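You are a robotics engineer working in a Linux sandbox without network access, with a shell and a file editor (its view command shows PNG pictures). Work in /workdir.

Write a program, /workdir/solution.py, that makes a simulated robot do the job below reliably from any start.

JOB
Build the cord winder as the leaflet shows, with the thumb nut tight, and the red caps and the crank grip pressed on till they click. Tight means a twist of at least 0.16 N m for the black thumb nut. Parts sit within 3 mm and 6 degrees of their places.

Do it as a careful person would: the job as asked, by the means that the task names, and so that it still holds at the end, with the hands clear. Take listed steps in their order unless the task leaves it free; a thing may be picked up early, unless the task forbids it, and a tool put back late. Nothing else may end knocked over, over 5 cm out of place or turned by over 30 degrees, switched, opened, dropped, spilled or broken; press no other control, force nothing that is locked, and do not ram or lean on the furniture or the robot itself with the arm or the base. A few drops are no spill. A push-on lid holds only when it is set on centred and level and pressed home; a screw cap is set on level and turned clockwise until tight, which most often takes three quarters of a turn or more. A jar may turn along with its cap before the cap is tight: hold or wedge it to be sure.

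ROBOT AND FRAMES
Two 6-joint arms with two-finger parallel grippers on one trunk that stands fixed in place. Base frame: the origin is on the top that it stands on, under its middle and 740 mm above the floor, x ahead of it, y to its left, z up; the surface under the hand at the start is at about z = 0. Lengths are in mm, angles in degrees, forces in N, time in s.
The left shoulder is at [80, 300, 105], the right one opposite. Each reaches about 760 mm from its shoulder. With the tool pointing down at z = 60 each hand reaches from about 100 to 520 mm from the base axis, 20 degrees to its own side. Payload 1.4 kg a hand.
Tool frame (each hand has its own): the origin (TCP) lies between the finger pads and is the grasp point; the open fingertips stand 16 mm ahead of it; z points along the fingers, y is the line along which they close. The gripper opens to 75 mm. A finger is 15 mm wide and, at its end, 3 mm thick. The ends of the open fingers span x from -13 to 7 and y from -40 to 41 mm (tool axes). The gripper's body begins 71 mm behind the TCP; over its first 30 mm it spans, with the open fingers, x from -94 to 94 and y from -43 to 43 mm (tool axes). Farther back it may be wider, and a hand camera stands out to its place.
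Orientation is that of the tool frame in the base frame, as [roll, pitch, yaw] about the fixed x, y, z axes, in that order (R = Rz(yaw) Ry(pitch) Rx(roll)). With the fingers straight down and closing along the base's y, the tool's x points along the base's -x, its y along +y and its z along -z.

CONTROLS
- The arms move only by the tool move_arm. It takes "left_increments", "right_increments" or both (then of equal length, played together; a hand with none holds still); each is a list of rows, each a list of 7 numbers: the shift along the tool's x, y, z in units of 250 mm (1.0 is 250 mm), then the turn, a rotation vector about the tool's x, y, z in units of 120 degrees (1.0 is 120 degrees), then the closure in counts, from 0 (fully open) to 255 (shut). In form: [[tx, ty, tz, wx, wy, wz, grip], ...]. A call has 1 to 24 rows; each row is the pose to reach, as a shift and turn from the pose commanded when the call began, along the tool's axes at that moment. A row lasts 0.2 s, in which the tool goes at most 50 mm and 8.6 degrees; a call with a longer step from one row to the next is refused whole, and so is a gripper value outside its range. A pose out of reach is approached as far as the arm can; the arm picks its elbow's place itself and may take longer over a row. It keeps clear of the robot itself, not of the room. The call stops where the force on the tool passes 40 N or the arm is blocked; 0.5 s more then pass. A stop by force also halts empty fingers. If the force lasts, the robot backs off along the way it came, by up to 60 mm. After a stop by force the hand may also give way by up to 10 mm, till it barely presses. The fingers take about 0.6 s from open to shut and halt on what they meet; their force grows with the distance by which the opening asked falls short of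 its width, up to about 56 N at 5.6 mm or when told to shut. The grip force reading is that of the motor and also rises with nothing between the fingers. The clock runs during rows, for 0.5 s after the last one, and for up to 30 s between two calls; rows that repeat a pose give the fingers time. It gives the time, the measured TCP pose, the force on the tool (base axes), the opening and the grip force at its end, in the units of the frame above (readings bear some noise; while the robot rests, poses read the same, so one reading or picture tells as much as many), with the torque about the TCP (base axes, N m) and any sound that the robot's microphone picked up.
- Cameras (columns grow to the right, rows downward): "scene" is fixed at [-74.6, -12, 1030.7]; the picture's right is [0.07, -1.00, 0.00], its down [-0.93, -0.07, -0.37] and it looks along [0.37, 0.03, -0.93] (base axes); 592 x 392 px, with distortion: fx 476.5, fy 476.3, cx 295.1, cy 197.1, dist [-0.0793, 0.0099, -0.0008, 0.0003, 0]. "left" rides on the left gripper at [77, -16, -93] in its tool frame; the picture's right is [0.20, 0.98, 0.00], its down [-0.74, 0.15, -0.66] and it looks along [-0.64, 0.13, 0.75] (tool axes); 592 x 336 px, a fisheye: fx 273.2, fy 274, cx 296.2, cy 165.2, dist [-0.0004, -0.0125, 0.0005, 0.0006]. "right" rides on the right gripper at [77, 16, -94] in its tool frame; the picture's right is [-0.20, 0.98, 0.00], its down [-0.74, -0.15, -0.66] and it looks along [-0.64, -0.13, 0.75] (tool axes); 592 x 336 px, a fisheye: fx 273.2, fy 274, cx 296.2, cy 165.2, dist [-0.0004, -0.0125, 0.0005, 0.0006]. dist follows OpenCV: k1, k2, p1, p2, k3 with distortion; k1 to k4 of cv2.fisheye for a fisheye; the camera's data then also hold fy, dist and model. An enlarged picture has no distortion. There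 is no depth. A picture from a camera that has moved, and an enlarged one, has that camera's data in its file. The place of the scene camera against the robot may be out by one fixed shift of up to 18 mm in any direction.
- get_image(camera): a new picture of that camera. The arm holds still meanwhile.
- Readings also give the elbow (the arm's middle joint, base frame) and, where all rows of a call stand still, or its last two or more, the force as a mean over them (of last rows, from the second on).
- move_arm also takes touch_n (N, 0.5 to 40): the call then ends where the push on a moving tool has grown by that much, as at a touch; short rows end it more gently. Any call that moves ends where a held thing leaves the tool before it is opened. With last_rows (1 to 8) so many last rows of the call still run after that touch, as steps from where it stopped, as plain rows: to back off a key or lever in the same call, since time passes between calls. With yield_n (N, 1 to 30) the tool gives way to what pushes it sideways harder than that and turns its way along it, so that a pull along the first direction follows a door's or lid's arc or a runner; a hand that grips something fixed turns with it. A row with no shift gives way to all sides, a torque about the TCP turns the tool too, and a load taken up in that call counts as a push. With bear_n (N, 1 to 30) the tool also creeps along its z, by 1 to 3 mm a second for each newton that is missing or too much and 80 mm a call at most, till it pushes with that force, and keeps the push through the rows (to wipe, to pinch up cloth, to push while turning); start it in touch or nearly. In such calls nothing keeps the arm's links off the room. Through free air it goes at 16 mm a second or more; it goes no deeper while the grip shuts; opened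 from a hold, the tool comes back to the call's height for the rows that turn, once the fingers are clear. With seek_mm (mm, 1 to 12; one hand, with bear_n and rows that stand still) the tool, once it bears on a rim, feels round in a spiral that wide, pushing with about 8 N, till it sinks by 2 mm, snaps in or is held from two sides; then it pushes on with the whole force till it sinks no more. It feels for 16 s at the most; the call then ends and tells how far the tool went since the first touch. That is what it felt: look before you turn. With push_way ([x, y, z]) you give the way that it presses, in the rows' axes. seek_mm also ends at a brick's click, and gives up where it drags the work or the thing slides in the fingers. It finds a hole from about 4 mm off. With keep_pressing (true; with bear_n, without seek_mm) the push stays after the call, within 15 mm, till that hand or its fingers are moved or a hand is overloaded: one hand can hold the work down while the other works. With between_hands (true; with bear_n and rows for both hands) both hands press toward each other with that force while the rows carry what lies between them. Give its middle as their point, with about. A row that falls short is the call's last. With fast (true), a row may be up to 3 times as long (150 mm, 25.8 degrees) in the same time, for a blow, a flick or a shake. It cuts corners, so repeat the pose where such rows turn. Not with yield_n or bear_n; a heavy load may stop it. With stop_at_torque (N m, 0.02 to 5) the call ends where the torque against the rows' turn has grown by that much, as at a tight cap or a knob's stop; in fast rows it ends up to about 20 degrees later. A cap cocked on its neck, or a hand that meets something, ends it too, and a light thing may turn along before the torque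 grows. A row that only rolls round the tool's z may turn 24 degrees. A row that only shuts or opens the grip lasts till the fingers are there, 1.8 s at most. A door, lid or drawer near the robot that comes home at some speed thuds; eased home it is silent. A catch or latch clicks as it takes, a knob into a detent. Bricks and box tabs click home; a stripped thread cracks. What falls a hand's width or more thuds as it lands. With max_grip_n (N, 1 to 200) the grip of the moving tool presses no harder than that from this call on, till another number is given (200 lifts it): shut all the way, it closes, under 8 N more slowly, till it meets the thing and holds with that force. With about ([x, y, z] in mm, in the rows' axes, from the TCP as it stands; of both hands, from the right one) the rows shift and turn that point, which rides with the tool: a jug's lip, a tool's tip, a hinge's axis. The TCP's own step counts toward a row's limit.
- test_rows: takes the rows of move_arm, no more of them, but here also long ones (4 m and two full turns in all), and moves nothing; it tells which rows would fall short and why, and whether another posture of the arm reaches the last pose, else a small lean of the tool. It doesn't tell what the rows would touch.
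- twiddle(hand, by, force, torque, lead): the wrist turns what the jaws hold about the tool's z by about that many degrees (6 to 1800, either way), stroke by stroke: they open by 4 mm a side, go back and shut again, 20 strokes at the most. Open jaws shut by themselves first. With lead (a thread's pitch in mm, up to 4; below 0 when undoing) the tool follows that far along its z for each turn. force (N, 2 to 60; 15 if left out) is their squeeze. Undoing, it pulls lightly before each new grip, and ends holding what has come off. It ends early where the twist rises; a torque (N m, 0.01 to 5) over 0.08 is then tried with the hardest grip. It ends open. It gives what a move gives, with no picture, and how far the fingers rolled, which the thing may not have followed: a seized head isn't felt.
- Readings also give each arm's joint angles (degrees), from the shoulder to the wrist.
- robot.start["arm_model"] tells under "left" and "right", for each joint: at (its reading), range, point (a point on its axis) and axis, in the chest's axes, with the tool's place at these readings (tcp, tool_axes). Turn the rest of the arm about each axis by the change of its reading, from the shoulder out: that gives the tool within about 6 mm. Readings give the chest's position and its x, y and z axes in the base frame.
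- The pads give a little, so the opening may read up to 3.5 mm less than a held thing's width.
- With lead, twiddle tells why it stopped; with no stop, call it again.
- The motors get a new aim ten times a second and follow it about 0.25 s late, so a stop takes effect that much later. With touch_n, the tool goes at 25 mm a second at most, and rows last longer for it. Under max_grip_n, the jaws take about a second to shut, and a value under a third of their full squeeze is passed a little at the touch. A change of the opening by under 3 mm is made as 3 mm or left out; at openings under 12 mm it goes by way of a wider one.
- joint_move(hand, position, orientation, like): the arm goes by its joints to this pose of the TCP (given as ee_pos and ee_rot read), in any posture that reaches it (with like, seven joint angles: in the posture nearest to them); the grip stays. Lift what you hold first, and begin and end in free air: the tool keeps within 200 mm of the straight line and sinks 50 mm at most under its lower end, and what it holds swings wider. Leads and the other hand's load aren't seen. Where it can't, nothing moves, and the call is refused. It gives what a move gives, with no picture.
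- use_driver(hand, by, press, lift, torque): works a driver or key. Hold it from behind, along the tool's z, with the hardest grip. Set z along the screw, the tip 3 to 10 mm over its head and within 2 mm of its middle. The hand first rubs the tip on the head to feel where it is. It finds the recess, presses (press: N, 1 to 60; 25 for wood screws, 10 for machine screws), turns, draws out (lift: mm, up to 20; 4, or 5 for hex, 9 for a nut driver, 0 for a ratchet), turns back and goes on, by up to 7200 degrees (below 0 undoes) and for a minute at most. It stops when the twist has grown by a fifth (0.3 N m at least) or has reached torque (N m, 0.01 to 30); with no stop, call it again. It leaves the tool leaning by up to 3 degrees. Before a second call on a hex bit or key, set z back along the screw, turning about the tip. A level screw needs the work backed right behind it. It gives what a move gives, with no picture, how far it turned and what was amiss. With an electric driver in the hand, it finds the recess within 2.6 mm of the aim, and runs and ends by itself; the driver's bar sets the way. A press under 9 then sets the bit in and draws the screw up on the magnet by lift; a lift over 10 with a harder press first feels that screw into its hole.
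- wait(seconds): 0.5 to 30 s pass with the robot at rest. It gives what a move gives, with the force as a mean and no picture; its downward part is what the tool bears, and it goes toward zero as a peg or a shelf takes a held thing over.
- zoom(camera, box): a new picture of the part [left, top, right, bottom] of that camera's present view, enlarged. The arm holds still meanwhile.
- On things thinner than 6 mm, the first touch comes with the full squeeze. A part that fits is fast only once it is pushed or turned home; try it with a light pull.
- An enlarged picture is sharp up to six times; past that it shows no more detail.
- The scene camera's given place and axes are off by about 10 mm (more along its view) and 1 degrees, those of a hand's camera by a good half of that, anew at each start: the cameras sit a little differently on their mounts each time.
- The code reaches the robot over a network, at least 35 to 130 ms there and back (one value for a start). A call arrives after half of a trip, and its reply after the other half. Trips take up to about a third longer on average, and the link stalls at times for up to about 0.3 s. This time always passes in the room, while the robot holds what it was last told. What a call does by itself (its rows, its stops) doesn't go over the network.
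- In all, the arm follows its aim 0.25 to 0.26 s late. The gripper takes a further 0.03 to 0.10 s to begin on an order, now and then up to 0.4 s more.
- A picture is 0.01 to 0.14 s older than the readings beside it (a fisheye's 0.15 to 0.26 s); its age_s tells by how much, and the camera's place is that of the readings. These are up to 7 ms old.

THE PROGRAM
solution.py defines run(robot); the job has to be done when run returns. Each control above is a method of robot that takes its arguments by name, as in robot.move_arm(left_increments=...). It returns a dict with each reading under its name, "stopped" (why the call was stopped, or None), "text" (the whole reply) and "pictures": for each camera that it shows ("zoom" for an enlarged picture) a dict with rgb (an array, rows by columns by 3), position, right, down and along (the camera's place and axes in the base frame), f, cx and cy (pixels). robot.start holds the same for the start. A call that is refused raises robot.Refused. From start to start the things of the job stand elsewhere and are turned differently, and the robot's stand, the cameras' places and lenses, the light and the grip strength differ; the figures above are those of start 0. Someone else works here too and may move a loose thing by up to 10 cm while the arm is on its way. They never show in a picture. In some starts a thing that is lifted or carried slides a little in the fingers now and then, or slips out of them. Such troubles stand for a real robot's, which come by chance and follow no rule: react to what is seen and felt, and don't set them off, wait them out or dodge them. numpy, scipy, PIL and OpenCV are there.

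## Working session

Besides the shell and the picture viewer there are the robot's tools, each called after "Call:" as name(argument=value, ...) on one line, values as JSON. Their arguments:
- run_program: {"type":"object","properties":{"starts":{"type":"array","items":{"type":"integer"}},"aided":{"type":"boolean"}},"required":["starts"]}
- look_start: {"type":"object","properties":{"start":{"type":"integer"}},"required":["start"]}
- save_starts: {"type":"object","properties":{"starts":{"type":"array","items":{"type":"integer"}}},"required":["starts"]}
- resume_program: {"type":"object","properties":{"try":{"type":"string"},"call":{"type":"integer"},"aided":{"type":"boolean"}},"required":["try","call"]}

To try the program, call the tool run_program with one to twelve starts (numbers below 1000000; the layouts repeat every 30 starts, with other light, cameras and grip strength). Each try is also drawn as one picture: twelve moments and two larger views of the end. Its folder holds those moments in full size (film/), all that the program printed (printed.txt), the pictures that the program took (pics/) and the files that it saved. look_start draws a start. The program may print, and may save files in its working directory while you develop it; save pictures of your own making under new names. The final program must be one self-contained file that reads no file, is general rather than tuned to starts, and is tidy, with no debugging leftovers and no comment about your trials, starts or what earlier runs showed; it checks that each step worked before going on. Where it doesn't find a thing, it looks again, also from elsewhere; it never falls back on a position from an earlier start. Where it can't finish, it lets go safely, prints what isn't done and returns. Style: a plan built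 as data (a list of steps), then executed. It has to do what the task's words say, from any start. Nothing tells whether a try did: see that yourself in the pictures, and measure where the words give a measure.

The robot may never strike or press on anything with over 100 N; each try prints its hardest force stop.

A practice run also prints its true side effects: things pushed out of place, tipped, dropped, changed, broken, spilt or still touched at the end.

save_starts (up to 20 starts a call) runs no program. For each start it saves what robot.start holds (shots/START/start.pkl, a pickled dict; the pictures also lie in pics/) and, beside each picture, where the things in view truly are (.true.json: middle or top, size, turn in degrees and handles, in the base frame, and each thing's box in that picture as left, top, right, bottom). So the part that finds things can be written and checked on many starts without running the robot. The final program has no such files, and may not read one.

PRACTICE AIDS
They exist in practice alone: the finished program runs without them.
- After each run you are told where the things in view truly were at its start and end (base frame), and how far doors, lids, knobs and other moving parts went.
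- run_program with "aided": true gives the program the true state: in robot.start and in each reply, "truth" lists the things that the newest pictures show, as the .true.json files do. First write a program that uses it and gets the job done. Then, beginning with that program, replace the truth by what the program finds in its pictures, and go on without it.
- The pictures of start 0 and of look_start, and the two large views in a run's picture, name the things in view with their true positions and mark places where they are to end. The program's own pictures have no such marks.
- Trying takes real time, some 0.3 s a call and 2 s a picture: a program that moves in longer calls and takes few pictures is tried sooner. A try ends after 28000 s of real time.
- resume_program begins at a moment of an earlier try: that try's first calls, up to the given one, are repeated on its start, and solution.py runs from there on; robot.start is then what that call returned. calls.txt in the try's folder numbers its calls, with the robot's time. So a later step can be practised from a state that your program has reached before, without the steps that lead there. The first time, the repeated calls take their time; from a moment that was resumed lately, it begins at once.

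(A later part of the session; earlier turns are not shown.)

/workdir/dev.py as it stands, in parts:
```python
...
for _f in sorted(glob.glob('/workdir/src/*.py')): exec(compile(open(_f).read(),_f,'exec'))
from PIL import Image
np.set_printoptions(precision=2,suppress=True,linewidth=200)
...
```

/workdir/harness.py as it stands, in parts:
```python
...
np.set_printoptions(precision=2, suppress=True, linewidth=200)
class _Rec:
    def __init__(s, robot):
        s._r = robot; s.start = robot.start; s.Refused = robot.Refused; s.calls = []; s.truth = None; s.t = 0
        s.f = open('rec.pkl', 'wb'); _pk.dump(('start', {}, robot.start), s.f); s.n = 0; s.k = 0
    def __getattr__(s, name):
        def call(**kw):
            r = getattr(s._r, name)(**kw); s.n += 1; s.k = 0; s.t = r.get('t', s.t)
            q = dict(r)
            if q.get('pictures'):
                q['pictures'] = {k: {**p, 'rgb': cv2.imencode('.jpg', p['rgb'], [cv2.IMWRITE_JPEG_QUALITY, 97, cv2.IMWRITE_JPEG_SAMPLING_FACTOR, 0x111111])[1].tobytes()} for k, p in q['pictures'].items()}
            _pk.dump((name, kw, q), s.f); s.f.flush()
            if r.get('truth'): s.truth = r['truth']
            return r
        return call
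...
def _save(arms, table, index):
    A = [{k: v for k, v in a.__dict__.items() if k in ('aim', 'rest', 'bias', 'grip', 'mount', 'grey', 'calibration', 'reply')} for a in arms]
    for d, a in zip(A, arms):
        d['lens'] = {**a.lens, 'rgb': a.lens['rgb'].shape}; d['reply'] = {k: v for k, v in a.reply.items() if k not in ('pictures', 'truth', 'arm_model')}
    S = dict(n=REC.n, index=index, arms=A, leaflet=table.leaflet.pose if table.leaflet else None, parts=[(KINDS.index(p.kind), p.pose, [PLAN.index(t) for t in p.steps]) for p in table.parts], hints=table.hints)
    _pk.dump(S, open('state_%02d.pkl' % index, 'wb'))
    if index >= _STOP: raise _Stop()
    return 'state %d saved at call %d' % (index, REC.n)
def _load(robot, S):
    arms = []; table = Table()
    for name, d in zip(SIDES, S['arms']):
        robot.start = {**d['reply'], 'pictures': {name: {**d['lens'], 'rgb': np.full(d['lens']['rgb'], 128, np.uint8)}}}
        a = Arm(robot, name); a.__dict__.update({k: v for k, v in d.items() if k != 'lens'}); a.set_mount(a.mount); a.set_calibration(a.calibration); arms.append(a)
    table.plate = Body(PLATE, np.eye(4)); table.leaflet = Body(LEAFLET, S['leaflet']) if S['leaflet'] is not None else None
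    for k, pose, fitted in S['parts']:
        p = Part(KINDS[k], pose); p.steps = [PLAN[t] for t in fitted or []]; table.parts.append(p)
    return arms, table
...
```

Call:
run_program(starts=[90,91,92,94,96,98], aided=true)

```text
start 90: the program ran to its end; ended at 592 s after 440 calls; force stops 0; side effects: none; picture: runs/036_start90/film.png
truly, at the start (base frame, mm): orange disc middle [220.0, 218.0, 16.0], turned -95.0 degrees; yellow disc middle [274.0, -310.0, 14.0], turned -92.0 degrees; white ring middle [504.0, 40.0, 5.0], turned -77.0 degrees; white ring middle [461.0, -28.0, 5.0], turned -55.0 degrees; blue peg middle [336.0, 276.0, 31.0], turned -78.0 degrees; blue peg middle [398.0, 213.0, 31.0], turned -121.0 degrees; blue peg middle [463.0, 133.0, 31.0], turned -80.0 degrees; blue peg middle [529.0, 298.0, 31.0], turned -121.0 degrees; blue peg middle [468.0, 241.0, 31.0], turned -53.0 degrees; blue peg middle [410.0, 148.0, 31.0], turned -58.0 degrees; grey roller middle [446.0, -265.0, 15.0], turned -83.0 degrees; grey roller middle [469.0, -324.0, 15.0], turned -93.0 degrees; black thumb nut middle [450.0, -116.0, 9.0], turned -111.0 degrees; green crank grip middle [506.0, -93.0, 20.0], turned -108.0 degrees; red cap middle [415.0, -338.0, 8.0], turned -60.0 degrees; red cap middle [530.0, -189.0, 8.0], turned -108.0 degrees
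truly, at the end (base frame, mm): orange disc middle [333.0, -5.0, 46.0], turned -90.0 degrees; yellow disc middle [333.0, -5.0, 102.0], turned -31.0 degrees; white ring middle [418.0, 25.0, 5.0], turned -84.0 degrees; white ring middle [333.0, -5.0, 25.0], turned -48.0 degrees; blue peg middle [377.0, -31.0, 69.0], turned -79.0 degrees; blue peg middle [332.0, -57.0, 69.0], turned -168.0 degrees; blue peg middle [333.0, 47.0, 69.0], turned -82.0 degrees; blue peg middle [288.0, 22.0, 69.0], turned -155.0 degrees; blue peg middle [287.0, -31.0, 69.0], turned -92.0 degrees; blue peg middle [378.0, 21.0, 69.0], turned -106.0 degrees; grey roller middle [354.0, -145.0, 61.0], turned -63.0 degrees; grey roller middle [312.0, -145.0, 61.0], turned -77.0 degrees; black thumb nut middle [450.0, -116.0, 9.0], turned -111.0 degrees; green crank grip middle [506.0, -93.0, 20.0], turned -108.0 degrees; red cap middle [354.0, -145.0, 85.0], turned -26.0 degrees; red cap middle [312.0, -145.0, 85.0], turned -87.0 degrees
red cap 2: the held thing left the tool (practice)
upper white ring: the held thing left the tool (practice)
upper white ring: no hand can take the white ring
upper white ring: no hand can take the white ring
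upper white ring: no hand can take the white ring
upper white ring: no hand can take the white ring
upper white ring: no hand can take the white ring
upper white ring: no hand can take the white ring
Not done: upper white ring, thumb nut on the shaft, thumb nut tight, green crank grip

start 91: the program ran to its end; ended at 602 s after 477 calls; force stops 0; side effects: wind peg4 is still touched; picture: runs/036_start91/film.png
truly, at the start (base frame, mm): orange disc middle [265.0, 194.0, 16.0], turned -121.0 degrees; yellow disc middle [295.0, -356.0, 14.0], turned -118.0 degrees; white ring middle [453.0, 38.0, 5.0], turned -93.0 degrees; white ring middle [487.0, -32.0, 5.0], turned -94.0 degrees; blue peg middle [434.0, 299.0, 31.0], turned -120.0 degrees; blue peg middle [445.0, 181.0, 31.0], turned -87.0 degrees; blue peg middle [451.0, 97.0, 31.0], turned -126.0 degrees; blue peg middle [408.0, 223.0, 31.0], turned -111.0 degrees; blue peg middle [402.0, 137.0, 31.0], turned -61.0 degrees; blue peg middle [498.0, 124.0, 31.0], turned -111.0 degrees; grey roller middle [466.0, -229.0, 15.0], turned -112.0 degrees; grey roller middle [466.0, -291.0, 15.0], turned -100.0 degrees; black thumb nut middle [452.0, -87.0, 9.0], turned -75.0 degrees; green crank grip middle [426.0, -172.0, 20.0], turned -86.0 degrees; red cap middle [466.0, -176.0, 8.0], turned -117.0 degrees; red cap middle [525.0, -324.0, 8.0], turned -124.0 degrees
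truly, at the end (base frame, mm): 
grey roller 2: the held thing left the tool (practice)
red cap 1: the held thing left the tool (practice)
red cap 2: the red cap isn't where it was
red cap 2: the right hand didn't get hold of the red cap
red cap 2: the red cap can't be made out in the right hand
red cap 2: the red cap doesn't go onto its post
red cap 2: the red cap isn't where it was
red cap 2: the red cap had to be moved to get a good hold of it
blue peg 2: the held thing left the tool (practice)
blue peg 2: <<run_path>.Fallen object at 0x7f29dcf26ea0> is not in list
DS.index(p.kind), p.pose, [PLAN.index(t) for t in p.steps]) for p in table.parts], hints=table.hints)
                                                                                                          ~~~~~~~~~~~^^^^^^^^
ValueError: <<run_path>.Fallen object at 0x7f29dcf26ea0> is not in list

start 92: the program ran to its end; ended at 97 s after 86 calls; force stops 0; side effects: wind roller1 is still touched; picture: runs/036_start92/film.png
truly, at the start (base frame, mm): orange disc middle [251.0, 225.0, 16.0], turned -124.0 degrees; yellow disc middle [229.0, -284.0, 14.0], turned -117.0 degrees; white ring middle [498.0, 31.0, 5.0], turned -93.0 degrees; white ring middle [443.0, 12.0, 5.0], turned -56.0 degrees; blue peg middle [388.0, 246.0, 31.0], turned -112.0 degrees; blue peg middle [402.0, 109.0, 31.0], turned -86.0 degrees; blue peg middle [518.0, 84.0, 31.0], turned -78.0 degrees; blue peg middle [455.0, 307.0, 31.0], turned -102.0 degrees; blue peg middle [466.0, 238.0, 31.0], turned -52.0 degrees; blue peg middle [404.0, 160.0, 31.0], turned -93.0 degrees; grey roller middle [382.0, -270.0, 15.0], turned -54.0 degrees; grey roller middle [400.0, -378.0, 15.0], turned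 -78.0 degrees; black thumb nut middle [438.0, -112.0, 9.0], turned -90.0 degrees; green crank grip middle [522.0, -39.0, 20.0], turned -66.0 degrees; red cap middle [579.0, -236.0, 8.0], turned -103.0 degrees; red cap middle [457.0, -293.0, 8.0], turned -78.0 degrees
truly, at the end (base frame, mm): orange disc middle [251.0, 225.0, 16.0], turned -124.0 degrees; yellow disc middle [229.0, -284.0, 14.0], turned -117.0 degrees; white ring middle [498.0, 31.0, 5.0], turned -93.0 degrees; white ring middle [443.0, 12.0, 5.0], turned -56.0 degrees; blue peg middle [388.0, 246.0, 31.0], turned -112.0 degrees; blue peg middle [402.0, 109.0, 31.0], turned -86.0 degrees; blue peg middle [518.0, 84.0, 31.0], turned -78.0 degrees; blue peg middle [455.0, 307.0, 31.0], turned -102.0 degrees; blue peg middle [466.0, 238.0, 31.0], turned -52.0 degrees; blue peg middle [404.0, 160.0, 31.0], turned -93.0 degrees; grey roller middle [332.0, -277.0, 17.0], turned -80.0 degrees; grey roller middle [399.0, -376.0, 38.0], turned -78.0 degrees; black thumb nut middle [438.0, -112.0, 9.0], turned -90.0 degrees; green crank grip middle [522.0, -39.0, 20.0], turned -66.0 degrees; red cap middle [579.0, -236.0, 8.0], turned -103.0 degrees; red cap middle [457.0, -293.0, 8.0], turned -78.0 degrees
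grey roller 1: the held thing left the tool (practice)
grey roller 1: <<run_path>.Fallen object at 0x7f0ec687cd70> is not in list
DS.index(p.kind), p.pose, [PLAN.index(t) for t in p.steps]) for p in table.parts], hints=table.hints)
                                                                                                          ~~~~~~~~~~~^^^^^^^^
ValueError: <<run_path>.Fallen object at 0x7f0ec687cd70> is not in list

start 94: the program ran to its end; ended at 196 s after 163 calls; force stops 0; side effects: wind cap1 is still touched; picture: runs/036_start94/film.png
truly, at the start (base frame, mm): orange disc middle [197.0, 175.0, 16.0], turned -97.0 degrees; yellow disc middle [294.0, -293.0, 14.0], turned -108.0 degrees; white ring middle [449.0, 38.0, 5.0], turned -81.0 degrees; white ring middle [488.0, -32.0, 5.0], turned -126.0 degrees; blue peg middle [365.0, 146.0, 31.0], turned -65.0 degrees; blue peg middle [418.0, 227.0, 31.0], turned -90.0 degrees; blue peg middle [404.0, 117.0, 31.0], turned -87.0 degrees; blue peg middle [520.0, 272.0, 31.0], turned -85.0 degrees; blue peg middle [511.0, 232.0, 31.0], turned -124.0 degrees; blue peg middle [473.0, 156.0, 31.0], turned -58.0 degrees; grey roller middle [523.0, -128.0, 15.0], turned -54.0 degrees; grey roller middle [464.0, -265.0, 15.0], turned -77.0 degrees; black thumb nut middle [461.0, -102.0, 9.0], turned -66.0 degrees; green crank grip middle [466.0, -184.0, 20.0], turned -95.0 degrees; red cap middle [550.0, -269.0, 8.0], turned -96.0 degrees; red cap middle [555.0, -231.0, 8.0], turned -104.0 degrees
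truly, at the end (base frame, mm): orange disc middle [197.0, 175.0, 16.0], turned -97.0 degrees; yellow disc middle [294.0, -293.0, 14.0], turned -108.0 degrees; white ring middle [449.0, 38.0, 5.0], turned -81.0 degrees; white ring middle [488.0, -32.0, 5.0], turned -126.0 degrees; blue peg middle [365.0, 146.0, 31.0], turned -65.0 degrees; blue peg middle [418.0, 227.0, 31.0], turned -90.0 degrees; blue peg middle [404.0, 117.0, 31.0], turned -87.0 degrees; blue peg middle [520.0, 272.0, 31.0], turned -85.0 degrees; blue peg middle [511.0, 232.0, 31.0], turned -124.0 degrees; blue peg middle [473.0, 156.0, 31.0], turned -58.0 degrees; grey roller middle [312.0, -145.0, 61.0], turned -63.0 degrees; grey roller middle [354.0, -145.0, 61.0], turned -53.0 degrees; black thumb nut middle [464.0, -100.0, 9.0], turned -79.0 degrees; green crank grip middle [466.0, -185.0, 20.0], turned -96.0 degrees; red cap middle [460.0, -231.0, 9.0], turned -30.0 degrees; red cap middle [554.0, -231.0, 28.0], turned -105.0 degrees
grey roller 2: the held thing left the tool (practice)
grey roller 2: the right arm was stopped: stopped in row 24 (right hand): the held thing left the tool; the commanded pose is now the measured one
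red cap 1: the held thing left the tool (practice)
red cap 1: <<run_path>.Fallen object at 0x7f94fdd90f50> is not in list
DS.index(p.kind), p.pose, [PLAN.index(t) for t in p.steps]) for p in table.parts], hints=table.hints)
                                                                                                          ~~~~~~~~~~~^^^^^^^^
ValueError: <<run_path>.Fallen object at 0x7f94fdd90f50> is not in list

start 96: the program ran to its end; ended at 195 s after 156 calls; force stops 0; side effects: wind cap1 is still touched; picture: runs/036_start96/film.png
truly, at the start (base frame, mm): orange disc middle [276.0, 236.0, 16.0], turned -72.0 degrees; yellow disc middle [312.0, -354.0, 14.0], turned -82.0 degrees; white ring middle [475.0, 44.0, 5.0], turned -81.0 degrees; white ring middle [492.0, -15.0, 5.0], turned -76.0 degrees; blue peg middle [436.0, 245.0, 31.0], turned -95.0 degrees; blue peg middle [412.0, 202.0, 31.0], turned -74.0 degrees; blue peg middle [374.0, 106.0, 31.0], turned -116.0 degrees; blue peg middle [402.0, 330.0, 31.0], turned -100.0 degrees; blue peg middle [469.0, 127.0, 31.0], turned -84.0 degrees; blue peg middle [514.0, 92.0, 31.0], turned -69.0 degrees; grey roller middle [443.0, -234.0, 15.0], turned -109.0 degrees; grey roller middle [573.0, -203.0, 15.0], turned -66.0 degrees; black thumb nut middle [466.0, -84.0, 9.0], turned -121.0 degrees; green crank grip middle [454.0, -176.0, 20.0], turned -117.0 degrees; red cap middle [443.0, -325.0, 8.0], turned -76.0 degrees; red cap middle [511.0, -226.0, 8.0], turned -68.0 degrees
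truly, at the end (base frame, mm): orange disc middle [276.0, 236.0, 16.0], turned -72.0 degrees; yellow disc middle [312.0, -354.0, 14.0], turned -82.0 degrees; white ring middle [475.0, 44.0, 5.0], turned -81.0 degrees; white ring middle [492.0, -15.0, 5.0], turned -76.0 degrees; blue peg middle [436.0, 245.0, 31.0], turned -95.0 degrees; blue peg middle [412.0, 202.0, 31.0], turned -74.0 degrees; blue peg middle [374.0, 106.0, 31.0], turned -116.0 degrees; blue peg middle [402.0, 330.0, 31.0], turned -100.0 degrees; blue peg middle [469.0, 127.0, 31.0], turned -84.0 degrees; blue peg middle [514.0, 92.0, 31.0], turned -69.0 degrees; grey roller middle [354.0, -145.0, 61.0], turned -76.0 degrees; grey roller middle [312.0, -145.0, 61.0], turned -93.0 degrees; black thumb nut middle [466.0, -84.0, 9.0], turned -121.0 degrees; green crank grip middle [473.0, -170.0, 11.0], turned -72.0 degrees; red cap middle [354.0, -145.0, 85.0], turned -43.0 degrees; red cap middle [510.0, -226.0, 28.0], turned -69.0 degrees
grey roller 1: the held thing left the tool (practice)
red cap 2: the green crank grip isn't where it was
red cap 2: <<run_path>.Fallen object at 0x7f7def503460> is not in list
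DS.index(p.kind), p.pose, [PLAN.index(t) for t in p.steps]) for p in table.parts], hints=table.hints)
                                                                                                          ~~~~~~~~~~~^^^^^^^^
ValueError: <<run_path>.Fallen object at 0x7f7def503460> is not in list

start 98: the program ran to its end; ended at 98 s after 85 calls; force stops 0; side effects: wind roller0 is still touched; picture: runs/036_start98/film.png
truly, at the start (base frame, mm): orange disc middle [223.0, 208.0, 16.0], turned -108.0 degrees; yellow disc middle [239.0, -339.0, 14.0], turned -114.0 degrees; white ring middle [487.0, 38.0, 5.0], turned -104.0 degrees; white ring middle [432.0, 6.0, 5.0], turned -89.0 degrees; blue peg middle [362.0, 251.0, 31.0], turned -119.0 degrees; blue peg middle [431.0, 195.0, 31.0], turned -100.0 degrees; blue peg middle [450.0, 97.0, 31.0], turned -59.0 degrees; blue peg middle [434.0, 154.0, 31.0], turned -111.0 degrees; blue peg middle [490.0, 206.0, 31.0], turned -116.0 degrees; blue peg middle [517.0, 85.0, 31.0], turned -98.0 degrees; grey roller middle [464.0, -233.0, 15.0], turned -115.0 degrees; grey roller middle [388.0, -335.0, 15.0], turned -88.0 degrees; black thumb nut middle [459.0, -85.0, 9.0], turned -113.0 degrees; green crank grip middle [496.0, -177.0, 20.0], turned -64.0 degrees; red cap middle [471.0, -305.0, 8.0], turned -83.0 degrees; red cap middle [520.0, -324.0, 8.0], turned -99.0 degrees
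truly, at the end (base frame, mm): orange disc middle [223.0, 208.0, 16.0], turned -108.0 degrees; yellow disc middle [239.0, -339.0, 14.0], turned -114.0 degrees; white ring middle [487.0, 38.0, 5.0], turned -104.0 degrees; white ring middle [432.0, 6.0, 5.0], turned -89.0 degrees; blue peg middle [362.0, 251.0, 31.0], turned -119.0 degrees; blue peg middle [431.0, 195.0, 31.0], turned -100.0 degrees; blue peg middle [450.0, 97.0, 31.0], turned -59.0 degrees; blue peg middle [434.0, 154.0, 31.0], turned -111.0 degrees; blue peg middle [490.0, 206.0, 31.0], turned -116.0 degrees; blue peg middle [517.0, 85.0, 31.0], turned -98.0 degrees; grey roller middle [462.0, -233.0, 36.0], turned -115.0 degrees; grey roller middle [429.0, -309.0, 17.0], turned 135.0 degrees; black thumb nut middle [459.0, -85.0, 9.0], turned -113.0 degrees; green crank grip middle [496.0, -177.0, 20.0], turned -64.0 degrees; red cap middle [471.0, -305.0, 8.0], turned -83.0 degrees; red cap middle [520.0, -324.0, 8.0], turned -99.0 degrees
grey roller 1: the held thing left the tool (practice)
grey roller 1: <<run_path>.Fallen object at 0x7f9b288b4d70> is not in list
DS.index(p.kind), p.pose, [PLAN.index(t) for t in p.steps]) for p in table.parts], hints=table.hints)
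                                                                                                          ~~~~~~~~~~~^^^^^^^^
ValueError: <<run_path>.Fallen object at 0x7f9b288b4d70> is not in list
```

```bash
cd /workdir && sed -i 's/KINDS\.index(/_ALL.index(/g; s/KINDS\[k\]/_ALL[k]/g' harness.py dev.py && sed -i 's/^class _Rec:/_ALL = KINDS + [p for k in KINDS for p in k.postures[1:]]\nclass _Rec:/' harness.py && sed -i 's/^from PIL import Image/from PIL import Image\n_ALL = KINDS + [p for k in KINDS for p in k.postures[1:]]/' dev.py && for s in 90 91 92 94 96 98; do echo "== $s"; awk '/SABOTAGE|left the tool; the/{f=1} f' runs/036_start$s/out.txt | grep -E "SABOT|TRUTH|TROUBLE|ASIDE|put down|\] (red|grey|blue|white|black|green)|STEP (red|grey)" | cut -c1-190 | head -32; done
```

```text
== 90
[139 174] SABOTAGE red cap [ 148.19 -103.63   85.98]
[143 179] TRUTH []
[143 179] TROUBLE the held thing left the tool (practice) 
[147 182] red cap 0.39 [ 150. -102.    0.] [ 156.33 -102.92] 0.56 
[147 182] STEP red cap 2 right [ 156.33 -102.92] tilt 27 bearings 38 52 rating 0.0
[431 552] SABOTAGE white ring [101.65  73.66 116.98]
[435 556] TRUTH []
[435 556] TROUBLE the held thing left the tool (practice) 
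[439 559] white ring 0.25 [ -42. -165.    0.] [ -42. -165.] 0.0 
[439 559] white ring 0.16 [96. 87.  0.] [84.18 85.19] 0.28 
[439 559] TROUBLE no hand can take the white ring 
[439 559] TROUBLE no hand can take the white ring 
[439 559] TROUBLE no hand can take the white ring 
[439 559] TROUBLE no hand can take the white ring 
[439 559] TROUBLE no hand can take the white ring 
[439 559] TROUBLE no hand can take the white ring 
== 91
[99 121] SABOTAGE grey roller [  91.28 -133.39   93.63]
[103 125] TRUTH [('grey roller', array([  69., -219.,   15.]), 180)]
[103 125] TROUBLE the held thing left the tool (practice) 
[107 128] grey roller 0.42 [  57. -216.    0.] [  71.54 -218.92] 0.73 
[110 128] STEP grey roller 2 right [  71.54 -218.92] tilt 27 bearings 24 22 rating -0.4
[138 163] STEP red cap 1 right [ 133.43 -117.11] tilt 20 bearings -33 28 rating -1.2
[148 176] SABOTAGE red cap [ 110.03 -105.51   75.49]
[152 180] TRUTH []
[152 180] TROUBLE the held thing left the tool (practice) 
[156 183] red cap 0.38 [171. -87.   0.] [173.59 -87.79] 0.45 
[156 183] STEP red cap 1 right [ 198.09 -265.59] tilt 27 bearings 17 48 rating 0.0
[181 216] STEP red cap 2 right [173.59 -87.79] tilt 20 bearings -11 32 rating -0.4
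[186 222] TROUBLE the red cap isn't where it was 
[189 226] red cap 0.4 [168. -90.   0.] [174.94 -88.98] 0.62 
[189 226] STEP red cap 2 right [174.94 -88.98] tilt 27 bearings 39 52 rating 0.0
[197 236] TROUBLE the right hand didn't get hold of the red cap 
[200 240] red cap 0.4 [ 162. -108.    0.] [ 169.6  -110.44] 0.47 
[200 240] STEP red cap 2 right [ 169.6  -110.44] tilt 20 bearings -13 12 rating -0.0
[219 265] TROUBLE the red cap can't be made out in the right hand 
[223 273] put down red cap 0 [  78.91 -205.41    3.17] lean 0.1 bearing 6 tilt 24
[225 276] STEP red cap 2 right [  78.91 -205.41] tilt 14 bearings 6 32 rating 0.0
[328 401] TROUBLE the red cap doesn't go onto its post 
[332 410] put down red cap 0 [  79.64 -203.63    2.22] lean 0.4 bearing 6 tilt 14
[334 413] STEP red cap 2 right [  79.64 -203.63] tilt 27 bearings -14 2 rating -0.0
[339 417] TROUBLE the red cap isn't where it was 
[342 421] red cap 0.39 [  75. -201.    0.] [  76.19 -203.33] 0.51 lying -178
[343 421] ASIDE red cap right [  76.19 -203.33] tilt 45 rating -1.1
[355 439] put down red cap 0 [  80.37 -204.49    9.46] lean 1.4 bearing -64 tilt 26
[357 442] TROUBLE the red cap had to be moved to get a good hold of it 
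[357 442] STEP red cap 2 right [  80.37 -204.49] tilt 20 bearings 6 32 rating 0.0
[459 584] SABOTAGE blue peg [108.68 295.37 127.86]
[463 588] TRUTH []
== 92
[68 79] SABOTAGE grey roller [  47.52 -209.72   43.89]
[72 83] TRUTH [('grey roller', array([  -1., -217.,   17.]), 90)]
[72 83] TROUBLE the held thing left the tool (practice) 
[76 86] grey roller 0.42 [ -15. -216.    0.] [   4.26 -217.33] 0.51 lying 10
[77 86] STEP grey roller 1 right [  67.66 -318.21] tilt 27 bearings 8 39 rating -0.0
[86 97] TROUBLE <<run_path>.Fallen object at 0x7f0ec687cd70> is not in list Traceback (most recent call last):
== 94
[93 110] SABOTAGE grey roller [139.01 -64.1   86.6 ]
[97 114] TRUTH [('grey roller', array([112., -77.,  17.]), 90)]
[97 114] TROUBLE the held thing left the tool (practice) 
[101 117] grey roller 0.4 [117. -84.   0.] [114.72 -72.16] 0.47 lying 64
[101 117] ASIDE grey roller right [114.72 -72.16] tilt 27 rating -12.2
[111 135] TROUBLE the right arm was stopped: stopped in row 24 (right hand): the held thing left the tool; the commanded pose is now the measured one 
[115 139] grey roller 0.43 [  93. -147.    0.] [ 105.43 -144.49] 0.63 
[115 139] STEP grey roller 2 right [ 105.43 -144.49] tilt 20 bearings 24 11 rating -0.4
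[134 163] STEP red cap 1 right [ 222.39 -209.03] tilt 20 bearings 3 28 rating 0.0
[145 177] SABOTAGE red cap [ 148.27 -138.95   94.68]
[149 182] TRUTH [('red cap', array([ 127., -171.,    9.]), 90)]
[149 182] TROUBLE the held thing left the tool (practice) 
[153 184] red cap 0.4 [ 132. -171.    0.] [ 131.49 -168.59] 0.49 lying 60
[153 184] STEP red cap 1 right [ 223.24 -172.49] tilt 27 bearings 28 48 rating 0.0
[163 196] TROUBLE <<run_path>.Fallen object at 0x7f94fdd90f50> is not in list Traceback (most recent call last):
== 96
[68 84] SABOTAGE grey roller [  48.37 -107.11   95.71]
[72 88] TRUTH []
[72 88] TROUBLE the held thing left the tool (practice) 
[76 92] grey roller 0.3 [  87. -105.    0.] [  98.2 -108.8] 0.69 
[76 92] STEP grey roller 1 right [  98.2 -108.8] tilt 27 bearings -30 39 rating -2.5
[99 120] STEP grey roller 2 right [ 241.1  -144.69] tilt 27 bearings 51 23 rating -1.7
[118 148] STEP red cap 1 right [ 112.   -267.51] tilt 20 bearings -4 29 rating 0.0
[140 176] STEP red cap 2 right [ 178.52 -167.22] tilt 20 bearings 9 33 rating 0.0
[143 180] TROUBLE the green crank grip isn't where it was 
[146 184] green crank grip 0.34 [ 141. -111.    0.] [ 145.19 -109.24] 0.34 lying 19
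[147 184] STEP red cap 2 right [ 180.31 -166.56] tilt 27 bearings 29 53 rating 0.0
[156 195] TROUBLE <<run_path>.Fallen object at 0x7f7def503460> is not in list Traceback (most recent call last):
== 98
[68 80] SABOTAGE grey roller [  53.75 -188.31   81.69]
[72 84] TRUTH [('grey roller', array([  96., -249.,   17.]), 90)]
[72 84] TROUBLE the held thing left the tool (practice) 
[76 87] grey roller 0.36 [  84. -246.    0.] [ 100.53 -247.91] 0.57 lying 49
[76 87] STEP grey roller 1 right [ 133.84 -173.11] tilt 27 bearings 30 38 rating -0.0
[85 98] TROUBLE <<run_path>.Fallen object at 0x7f9b288b4d70> is not in list Traceback (most recent call last):
```

```bash
cd /workdir && ls && wc -l src/*.py && cat build.sh && cat x7.py
```

```text
__pycache__
ba.py
bench.py
bench2.py
build.sh
dev.py
dims.py
exp_run.py
explib.py
fing1.py
fingdef.py
harness.py
jl.py
kin.py
lg.sh
mont.py
ms.py
old
pics
plot.py
runs
shots
show.py
solution.py
src
start0
t1.py
t10.py
t11.py
t12.py
t13.py
t14.py
t15.py
t16.py
t17.py
t18.py
t19.py
t2.py
t20.py
t21.py
t22.py
t23.py
t24.py
t25.py
t3.py
t4.py
t5.py
t6.py
t7.py
t8.py
t9.py
tmp
vis0.py
x1.py
x2.py
x3.py
x4.py
x5.py
x6.py
x7.py
   236 src/a_geom.py
   103 src/b_shapes.py
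   302 src/c_vision.py
   233 src/d_arm.py
   284 src/e_table.py
   200 src/f_survey.py
   130 src/g_grasp.py
   657 src/h_work.py
  2145 total
#!/bin/bash
# [STOP=n] [FROM=runs/x/state_NN.pkl] build.sh [extra files...]: library + extras + harness
cd /workdir && cat src/*.py "$@" harness.py > solution.py
echo "_STOP = ${STOP:-99}" >> solution.py
if [ -n "$FROM" ]; then echo "_STATE = '$(base64 -w0 $FROM)'" >> solution.py; python3 -c "import pickle;print('resume at call',pickle.load(open('$FROM','rb'))['n'])"; else echo "_STATE = None" >> solution.py; fi
python3 -m py_compile solution.py
# practice only: lets chosen parts slip out of the hand on their way
_DROPS = {}; _plain_travel = travel; _plain_look = Fitting.look
def _slip(arm):
    dbg('SABOTAGE', arm.load.kind.name, carry(arm.tool, arm.load.pose[:3, 3]))
    arm.set_opening(arm.load.kind.width + 10); arm.set_opening(0); arm.robot.wait(seconds=1.0)
    T = arm.robot.get_image(camera='scene').get('truth') or []; T = T['things'] if isinstance(T, dict) else T
    dbg('TRUTH', [(t['name'], np.array(t['centre']) - [333, -60, 0], t['tilt']) for t in T if t['tilt'] > 5 and t['name'] != 'leaflet'])
    raise Trouble('the held thing left the tool (practice)')
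def travel(arm, table, goal):
    if not _DROPS:
        rng = np.random.default_rng(int(abs(table.plate is None and arm.aim[0, 3] * 10)) + _SEED)
        _DROPS[None] = 0
        for group in ([0, 1], [2], [3], [4, 13], [6, 7, 8], [9, 10, 11], [14], [16]):
            if rng.random() < 0.75: _DROPS[int(rng.choice(group))] = rng.uniform(0.05, 0.9)
        dbg('DROPS', _DROPS)
    index = PLAN.index(undone(table)[0]) if arm.load else -1
    if index in _DROPS and arm.load.kind is PLAN[index].kind:
        way = [arm.joints] + route(arm, goal, table.cloud())
        path = [q for a, b in zip(way, way[1:]) for q in arm.between(a, b, 22.0)]
        arm.follow(path[:max(1, int(_DROPS.pop(index) * len(path)))], 40)
        _slip(arm)
    _plain_travel(arm, table, goal)
_SEED = 1
```

```bash
cd /workdir && cat src/a_geom.py src/b_shapes.py
```

```text
"""Builds the cord winder with both arms, guided by the hand cameras.

Each hand camera is first calibrated on its own fingers and each arm on the base plate, whose
middle is the origin of the working frame. Lengths are in mm; poses are 4 x 4 matrices.
"""
import math
from functools import cached_property

import cv2
import numpy as np
from scipy.optimize import least_squares
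from scipy.spatial import ConvexHull, cKDTree
from scipy.spatial.transform import Rotation

UP = np.array([0.0, 0.0, 1.0])
FAR = 30.0


# ------------------------------------------------------------------ poses

def shift(x=0.0, y=0.0, z=0.0):
    pose = np.eye(4)
    pose[:3, 3] = x, y, z
    return pose


def spin(axis, degrees):
    """A turn about the x (0), y (1) or z (2) axis."""
    pose = np.eye(4)
    i, j = (axis + 1) % 3, (axis + 2) % 3
    pose[i, i] = pose[j, j] = math.cos(math.radians(degrees))
    pose[j, i] = math.sin(math.radians(degrees))
    pose[i, j] = -pose[j, i]
    return pose


def inverse(pose):
    result = np.eye(4)
    result[:3, :3] = pose[:3, :3].T
    result[:3, 3] = -pose[:3, 3] @ pose[:3, :3]
    return result


def carry(pose, points):
    return np.asarray(points, float) @ pose[:3, :3].T + pose[:3, 3]


def motion(step, centre):
    """The move that turns by step[3:] (radians) about centre and shifts by step[:3]."""
    pose = np.eye(4)
    pose[:3, :3] = cv2.Rodrigues(np.array(step[3:], float))[0]
    pose[:3, 3] = centre + np.asarray(step[:3]) - pose[:3, :3] @ centre
    return pose


def step_of(pose, centre):
    """The inverse of motion()."""
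    turn = Rotation.from_matrix(pose[:3, :3]).as_rotvec()
    return np.r_[carry(pose, centre) - centre, turn]


def unit(vectors):
    return vectors / (np.linalg.norm(vectors, axis=-1, keepdims=True) + 1e-12)


def heading(vector):
    return math.degrees(math.atan2(vector[1], vector[0]))


def wrap(degrees, period=360.0):
    return (degrees + period / 2) % period - period / 2


def lean(pose):
    """The angle between the pose's z axis and the vertical."""
    return math.degrees(math.acos(np.clip(pose[2, 2], -1, 1)))


def aligning(axis, target):
    """The shortest turn (a rotation vector) that takes one unit vector to another."""
    normal = np.cross(axis, target)
    return unit(normal) * math.atan2(np.linalg.norm(normal), axis @ target)


# ------------------------------------------------------------------ arm kinematics

SIDES = {"left": 1, "right": -1}
FINGERS_DOWN = spin(1, 180)
WRIST_TO_TOOL = FINGERS_DOWN @ shift(44, 0, 166.25)
UPPER_ARM, FOREARM, FOREARM_RISE, WRIST_LINK = 264.0, 245.0, 60.0, 74.0
JOINT_LOW = np.array([-140, -80, 8, -85, 8, -113])
JOINT_HIGH = np.array([165, 110, 168, 85, 172, 113])


def links(side, q):
    """Poses of the shoulder, the elbow, the forearm's end, the wrist and the tool."""
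    shoulder = shift(60, 300 * side, 105) @ spin(2, -side * q[0]) @ shift(20)
    elbow = shoulder @ spin(1, q[1]) @ shift(z=UPPER_ARM)
    forearm = elbow @ spin(1, q[2] - 90) @ shift(FOREARM, 0, FOREARM_RISE)
    wrist = forearm @ spin(1, q[3] - 90) @ shift(z=-WRIST_LINK)
    tool = wrist @ spin(0, side * (q[4] - 90)) @ spin(2, side * q[5]) @ WRIST_TO_TOOL
    return shoulder, elbow, forearm, wrist, tool


def solve_joints(side, tool):
    """Joint angles for a tool pose; not numbers where it is out of reach."""
    wrist = shift(-60, -300 * side, -105) @ tool @ inverse(WRIST_TO_TOOL)
    swing = heading(wrist[:2, 3])
    wrist = spin(2, -swing) @ wrist
    pitch = math.atan2(wrist[0, 2], wrist[2, 2])
    out = wrist[0, 3] + WRIST_LINK * math.sin(pitch) - 20
    up = wrist[2, 3] + WRIST_LINK * math.cos(pitch)
    span = math.hypot(out, up)
    cosine = (UPPER_ARM ** 2 + span ** 2 - FOREARM ** 2 - FOREARM_RISE ** 2) / (2 * UPPER_ARM * span)
    if abs(cosine) > 1:
        return np.full(6, np.nan)
    upper = math.atan2(out, up) - math.acos(cosine)
    fore = math.atan2(out - UPPER_ARM * math.sin(upper), up - UPPER_ARM * math.cos(upper))
    fore += math.atan2(FOREARM_RISE, FOREARM)
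    q = np.degrees([0, upper, fore - upper, pitch - fore, -side * math.asin(np.clip(wrist[1, 2], -1, 1)),
                    side * math.atan2(wrist[1, 0], wrist[1, 1])])
    return q + [-side * swing, 0, 0, 180, 90, 0]


def joint_room(q):
    """Degrees left to the nearest joint limit; negative where the pose is out of reach."""
    return -90.0 if np.isnan(q[0]) else float(np.minimum(q - JOINT_LOW, JOINT_HIGH - q).min())


def hand_pose(position, bearing, tilt):
    """The tool at position, its fingers leaning by tilt from straight down toward the bearing."""
    return shift(*position) @ spin(2, bearing) @ spin(1, -tilt) @ FINGERS_DOWN


# ------------------------------------------------------------------ solids

class Solid:
    """A convex piece of a thing.

    Its colour is None where it only hides what lies behind it; rim is the height of an edge that
    shows even where it isn't on the outline.
    """

    def __init__(self, points, colour=None, rim=np.nan):
        self.points, self.colour = np.array(points, float), colour
        hull = ConvexHull(self.points)
        self.faces = hull.equations
        face = np.repeat(np.arange(len(self.faces)), 3)
        corner = np.tile([0, 1, 2], len(self.faces))
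        other = hull.neighbors.ravel()
        flatness = np.sum(self.faces[face, :3] * self.faces[other, :3], axis=1)
        real = (face < other) & (flatness < 1 - 1e-9)
        ends = np.c_[hull.simplices[face, (corner + 1) % 3], hull.simplices[face, (corner + 2) % 3]]
        self.edges, self.edge_faces = ends[real], np.c_[face, other][real]
        self.creased = np.all(self.points[self.edges, 2] == rim, axis=1)
        self.planes = self.faces[np.unique(self.faces.round(5), axis=0, return_index=True)[1]]
        self.centre = (self.points.min(0) + self.points.max(0)) / 2
        self.radius = np.linalg.norm(self.points - self.centre, axis=1).max()

    @cached_property
    def cloud(self):
        """Points some 5 mm apart that stand for the solid where clearances are reckoned."""
        low, high = self.points.min(0), self.points.max(0)
        axes = [np.linspace(a, b, int((b - a) / 5) + 2) for a, b in zip(low, high)]
        grid = np.stack(np.meshgrid(*axes), axis=-1).reshape(-1, 3)
        depth = grid @ self.planes[:, :3].T + self.planes[:, 3]
        onto = grid - self.planes[depth.argmax(1), :3] * depth.max(1)[:, None]
        points = np.vstack([self.points, onto[np.abs(depth.max(1)) < 3]])
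        return points[np.unique(np.round(points / 4), axis=0, return_index=True)[1]]

    def distance(self, points):
        """At least how far the nearest of the points is; negative where one lies inside."""
        spans = np.linalg.norm(points - self.centre, axis=1) - self.radius
        near = points[spans < FAR]
        return min(FAR, (near @ self.planes[:, :3].T + self.planes[:, 3]).max(1).min()) if len(near) else FAR

    def entry(self, origin, rays):
        """How far each ray runs before it enters the solid."""
        result = np.full(len(rays), np.inf)
        offset = self.centre - origin
        near = np.flatnonzero(offset @ offset - (rays @ offset) ** 2 < self.radius ** 2)
        if len(near):
            slope = rays[near] @ self.planes[:, :3].T + 1e-12
            run = -(self.planes[:, :3] @ origin + self.planes[:, 3]) / slope
            enter = np.where(slope < 0, run, -np.inf).max(1)
            leave = np.where(slope > 0, run, np.inf).min(1)
            result[near] = np.where((enter < leave) & (enter > 0), enter, np.inf)
        return result


def lathe(profile, at=(0.0, 0.0)):
    """Corners of a turned piece whose profile is a list of (radius, height)."""
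    count = 16 + 4 * int(3 * math.sqrt(max(radius for radius, _ in profile)))
    angle = np.arange(count) * 2 * math.pi / count
    return np.vstack([np.c_[at[0] + radius * np.cos(angle), at[1] + radius * np.sin(angle),
                            np.full(count, height)] for radius, height in profile])


def block(low, high, rounding=0.0):
    """Corners of a box with rounded edges."""
    low, high = np.array(low, float), np.array(high, float)
    signs = np.array([(x, y, z) for x in (-1, 1) for y in (-1, 1) for z in (-1, 1)])
    fan = [np.roll(way, k) for way in ((1, 0, 0), (1, 1, 0), (1, 0.41, 0), (0.41, 1, 0), (1, 1, 1))
           for k in range(3)]
    corner = (high - low) / 2 - rounding + unit(np.array(fan)) * rounding
    return np.unique(((low + high) / 2 + signs[:, None] * corner).reshape(-1, 3), axis=0)


def hole(radius, height, at=(0.0, 0.0)):
    """The mouth of a hole in a face that looks up, just under that face."""
    return Solid(lathe([(radius - 0.5, height - 0.02), (radius, height + 0.02)], at), "hole")


def around(radius, first=0.0):
    """Six places evenly spread on a circle."""
    return [(radius * math.cos(angle), radius * math.sin(angle))
            for angle in np.radians(first + 60 * np.arange(6))]


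class Body:
    def __init__(self, solids, pose):
        self.solids, self.pose = solids, pose

    def moved(self, move):
        return Body(self.solids, move @ self.pose)

    def corners(self):
        return carry(self.pose, np.vstack([solid.points for solid in self.solids]))

    def covers(self, points):
        """Which of the points lie within the body's outline, as seen from above."""
        sides = ConvexHull(self.corners()[:, :2]).equations
        return (points[..., :2] @ sides[:, :2].T + sides[:, 2]).max(-1) <= 0

    def cloud(self):
        return carry(self.pose, np.vstack([solid.cloud for solid in self.solids]))


# ------------------------------------------------------------------ the things of the job

SHAFT, SHAFT_TOP = (0.0, 55.0), 140.8
PINS, PIN_TOP = [(21.0, -85.0), (-21.0, -85.0)], 86.2
DISC_TOP = 8.0
STUDS, STUD_TOP = around(52.0, 30), 23.5
CRANK, CRANK_TOP = (-60.6, 0.0), 26.5

TABLE_TOP = Body([Solid(block((-210, -450, -20), (330, 540, 0)))], np.eye(4))
PLATE = [
    Solid(block((-64.9, -130, -1.5), (64.9, 130, 15.1), 4.2), "plate"),
    Solid(block((-41.9, -105.2, 5), (41.9, -64.8, 46.4), 3.4), "plate"),
    Solid(lathe([(14.9, 8), (14.9, 20.4)], SHAFT), "plate"),
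    Solid(lathe([(6, 10), (6, 126), (5.3, 126.7)], SHAFT), "steel"),
    Solid(lathe([(3.9, 110), (3.9, SHAFT_TOP - 0.7), (3.2, SHAFT_TOP)], SHAFT), "steel"),
    *[Solid(lathe([(4, 35), (4, PIN_TOP - 0.7), (3.3, PIN_TOP)], at), "steel") for at in PINS],
    *[Solid(lathe([(4.8, 15), (4.3, 16.2), (2.2, 17.4)], (x, y)), "steel") for x in (-54, 54) for y in (-119, 119)],
]
LEAFLET_WIDTH, LEAFLET_LEAN = 424.0, shift(z=3) @ spin(1, 30)
LEAFLET = [Solid(carry(LEAFLET_LEAN, block((-2, -215, -3), (2, 215, 303))))]


def disc(colour, hub_top):
    return [Solid(lathe([(74.3, 0), (75, 0.7), (75, DISC_TOP - 0.7), (74.3, DISC_TOP)]), colour),
            Solid(lathe([(15, 2), (15, hub_top - 0.7), (14.3, hub_top)]), colour), hole(6.4, hub_top)]


class Kind:
    """A kind of loose part. It stands on z = 0 and is gripped where it is width wide, with the
    fingertips at the height tips. It may also come to rest turned over by the angles in falls."""

    def __init__(self, name, count, width, tips, solids, falls=()):
        self.name, self.count, self.width, self.tips, self.solids = name, count, width, tips, solids
        corners = np.vstack([solid.points for solid in solids])
        self.radius, self.height = np.hypot(*corners[:, :2].T).max(), corners[:, 2].max()
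        self.footprint = np.ptp(corners[corners[:, 2] < 0.1, 0])
        self.colour = solids[0].colour
        self.marks = [solid for solid in solids if np.hypot(*solid.centre[:2]) > 5]
        self.upright, self.turn, self.lying = self, np.eye(4), False
        self.postures = [self] + [Fallen(self, degrees) for degrees in falls]


class Fallen(Kind):
    """A kind as it rests on its side, its top toward x, or upside down; turn is the upright kind's pose in it."""

    def __init__(self, upright, degrees):
        turn = spin(1, degrees) @ shift(z=-0.6 * upright.height)
        low, high = np.percentile(Body(upright.solids, turn).corners()[:, 2], (0, 100))
        turn = shift(z=-low) @ turn
        solids = [Solid(carry(turn, solid.points), solid.colour) for solid in upright.solids + [hole(4.7, 0)]]
        super().__init__(upright.name, 0, upright.width, max((high - low) / 2 - 6.5, 2.5), solids)
        self.upright, self.turn, self.lying, self.marks = upright, turn, degrees == 90, []


ROLLER = Kind("grey roller", 2, 34, 10, [
    Solid(lathe([(16.8, 0), (17, 0.2), (17, 6.7), (15, 15.01)]), "grey"),
    Solid(lathe([(15, 14.99), (17, 23.3), (17, 29.8), (16.8, 30)]), "grey", rim=29.8), hole(4.7, 29.3)], [90])
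CAP = Kind("red cap", 2, 18, 3, [Solid(lathe([(8.7, 0), (9, 0.3), (9, 12.4), (6.8, 16)]), "red")], [90, 180])
RING = Kind("white ring", 2, 30, 1.5, [
    Solid(lathe([(14.4, 0), (15, 0.6), (15, 9.4), (14.4, 10)]), "white", rim=10), hole(7.6, 10)])
PEG = Kind("blue peg", 6, 20, 26, [
    Solid(lathe([(10, 0), (10, 50)]), "blue"), Solid(lathe([(5.1, 45), (5.1, 58.5), (3.05, 62)]), "blue")], [90])
NUT = Kind("black thumb nut", 1, 35, 5, [
    Solid(lathe([(16.55, 7), (16.55, 18)]), "black", rim=18), Solid(lathe([(17.1, 6), (17.1, 16.3)]), "black"),
    Solid(lathe([(10, 0), (10, 7)]), "black"), hole(4.3, 18)], [90, 180])
GRIP = Kind("green crank grip", 1, 22, 12, [Solid(lathe([(10.8, 0), (11, 0.2), (11, 33), (8, 40)]), "green")], [90])
ORANGE = Kind("orange disc", 1, 30, 12, disc("orange", 32) + [
    Solid(lathe([(5, 2), (5, STUD_TOP - 3.3), (3.4, STUD_TOP)], at), "steel") for at in STUDS])
YELLOW = Kind("yellow disc", 1, 30, 11, disc("yellow", 28) + [hole(5.7, DISC_TOP, at) for at in STUDS] + [
    Solid(lathe([(3.6, 2), (3.6, CRANK_TOP - 0.8), (3, CRANK_TOP)], CRANK), "steel")])
KINDS = [ORANGE, YELLOW, PEG, GRIP, CAP, NUT, ROLLER, RING]


# ------------------------------------------------------------------ the hands

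# Cross-sections of the finger on the +y side, from its tip to its root.
FINGER_SECTIONS = np.array([
    [(5.97, 0, 16), (5.97, 3.01, 16), (-6.66, 0, 15.32), (-6.66, 2.6, 15.32)],
    [(6.25, 0.6, -10.65), (6.25, 7.39, -10.65), (-30.26, 1.12, -10.39), (-30.26, 5, -10.39)],
    [(6.66, 1.44, -47.82), (6.66, 22.47, -47.82), (-56.21, 2.48, -42.4), (-56.21, 8, -42.4)],
    [(6.01, 1.76, -61.94), (6.01, 24.4, -61.94), (-64.34, 3.28, -61.43), (-64.34, 20.4, -61.43)]])
FINGERS = {side: [Solid(FINGER_SECTIONS[k:k + 2].reshape(-1, 3) * [1, side, 1], "black" if k < 2 else None)
                  for k in range(3)] + [Solid(block((-94, side * 12 - 13, -80), (9, side * 12 + 13, -57)))]
           for side in (1, -1)}
# The web from the back of each finger to its slide, which the camera doesn't see.
WEBS = {side: [Solid(np.array([(-30, 0, -8), (-30, 6, -8), (-94, 0, -54), (-94, 25, -54), (-30, 0, -57), (-30, 25, -57)])
                     * [1, side, 1])] for side in (1, -1)}
PALM = [Solid(block((-95, -46, -97), (9, 46, -62))), Solid(block((-95, -30, -200), (-13, 30, -95), 12))]
WRIST_MOTOR = Solid(block((-45, -35, -33), (98, 35, 110), 15))
FULL_OPENING = 75.0


def fingers(tool, opening, shapes=FINGERS):
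    return [Body(shapes[side], tool @ shift(y=side * opening / 2)) for side in (1, -1)]


def camera_solids(mount):
    """The camera at its place on the hand, and the bar that holds it."""
    case = carry(mount, block((-16, -16, -34), (16, 16, 3)))
    bar = np.vstack([carry(mount, block((-9, -9, -34), (9, 9, -20))), block((-20, -10, -144), (-10, 10, -126))])
    return [Solid(case), Solid(bar)]
```

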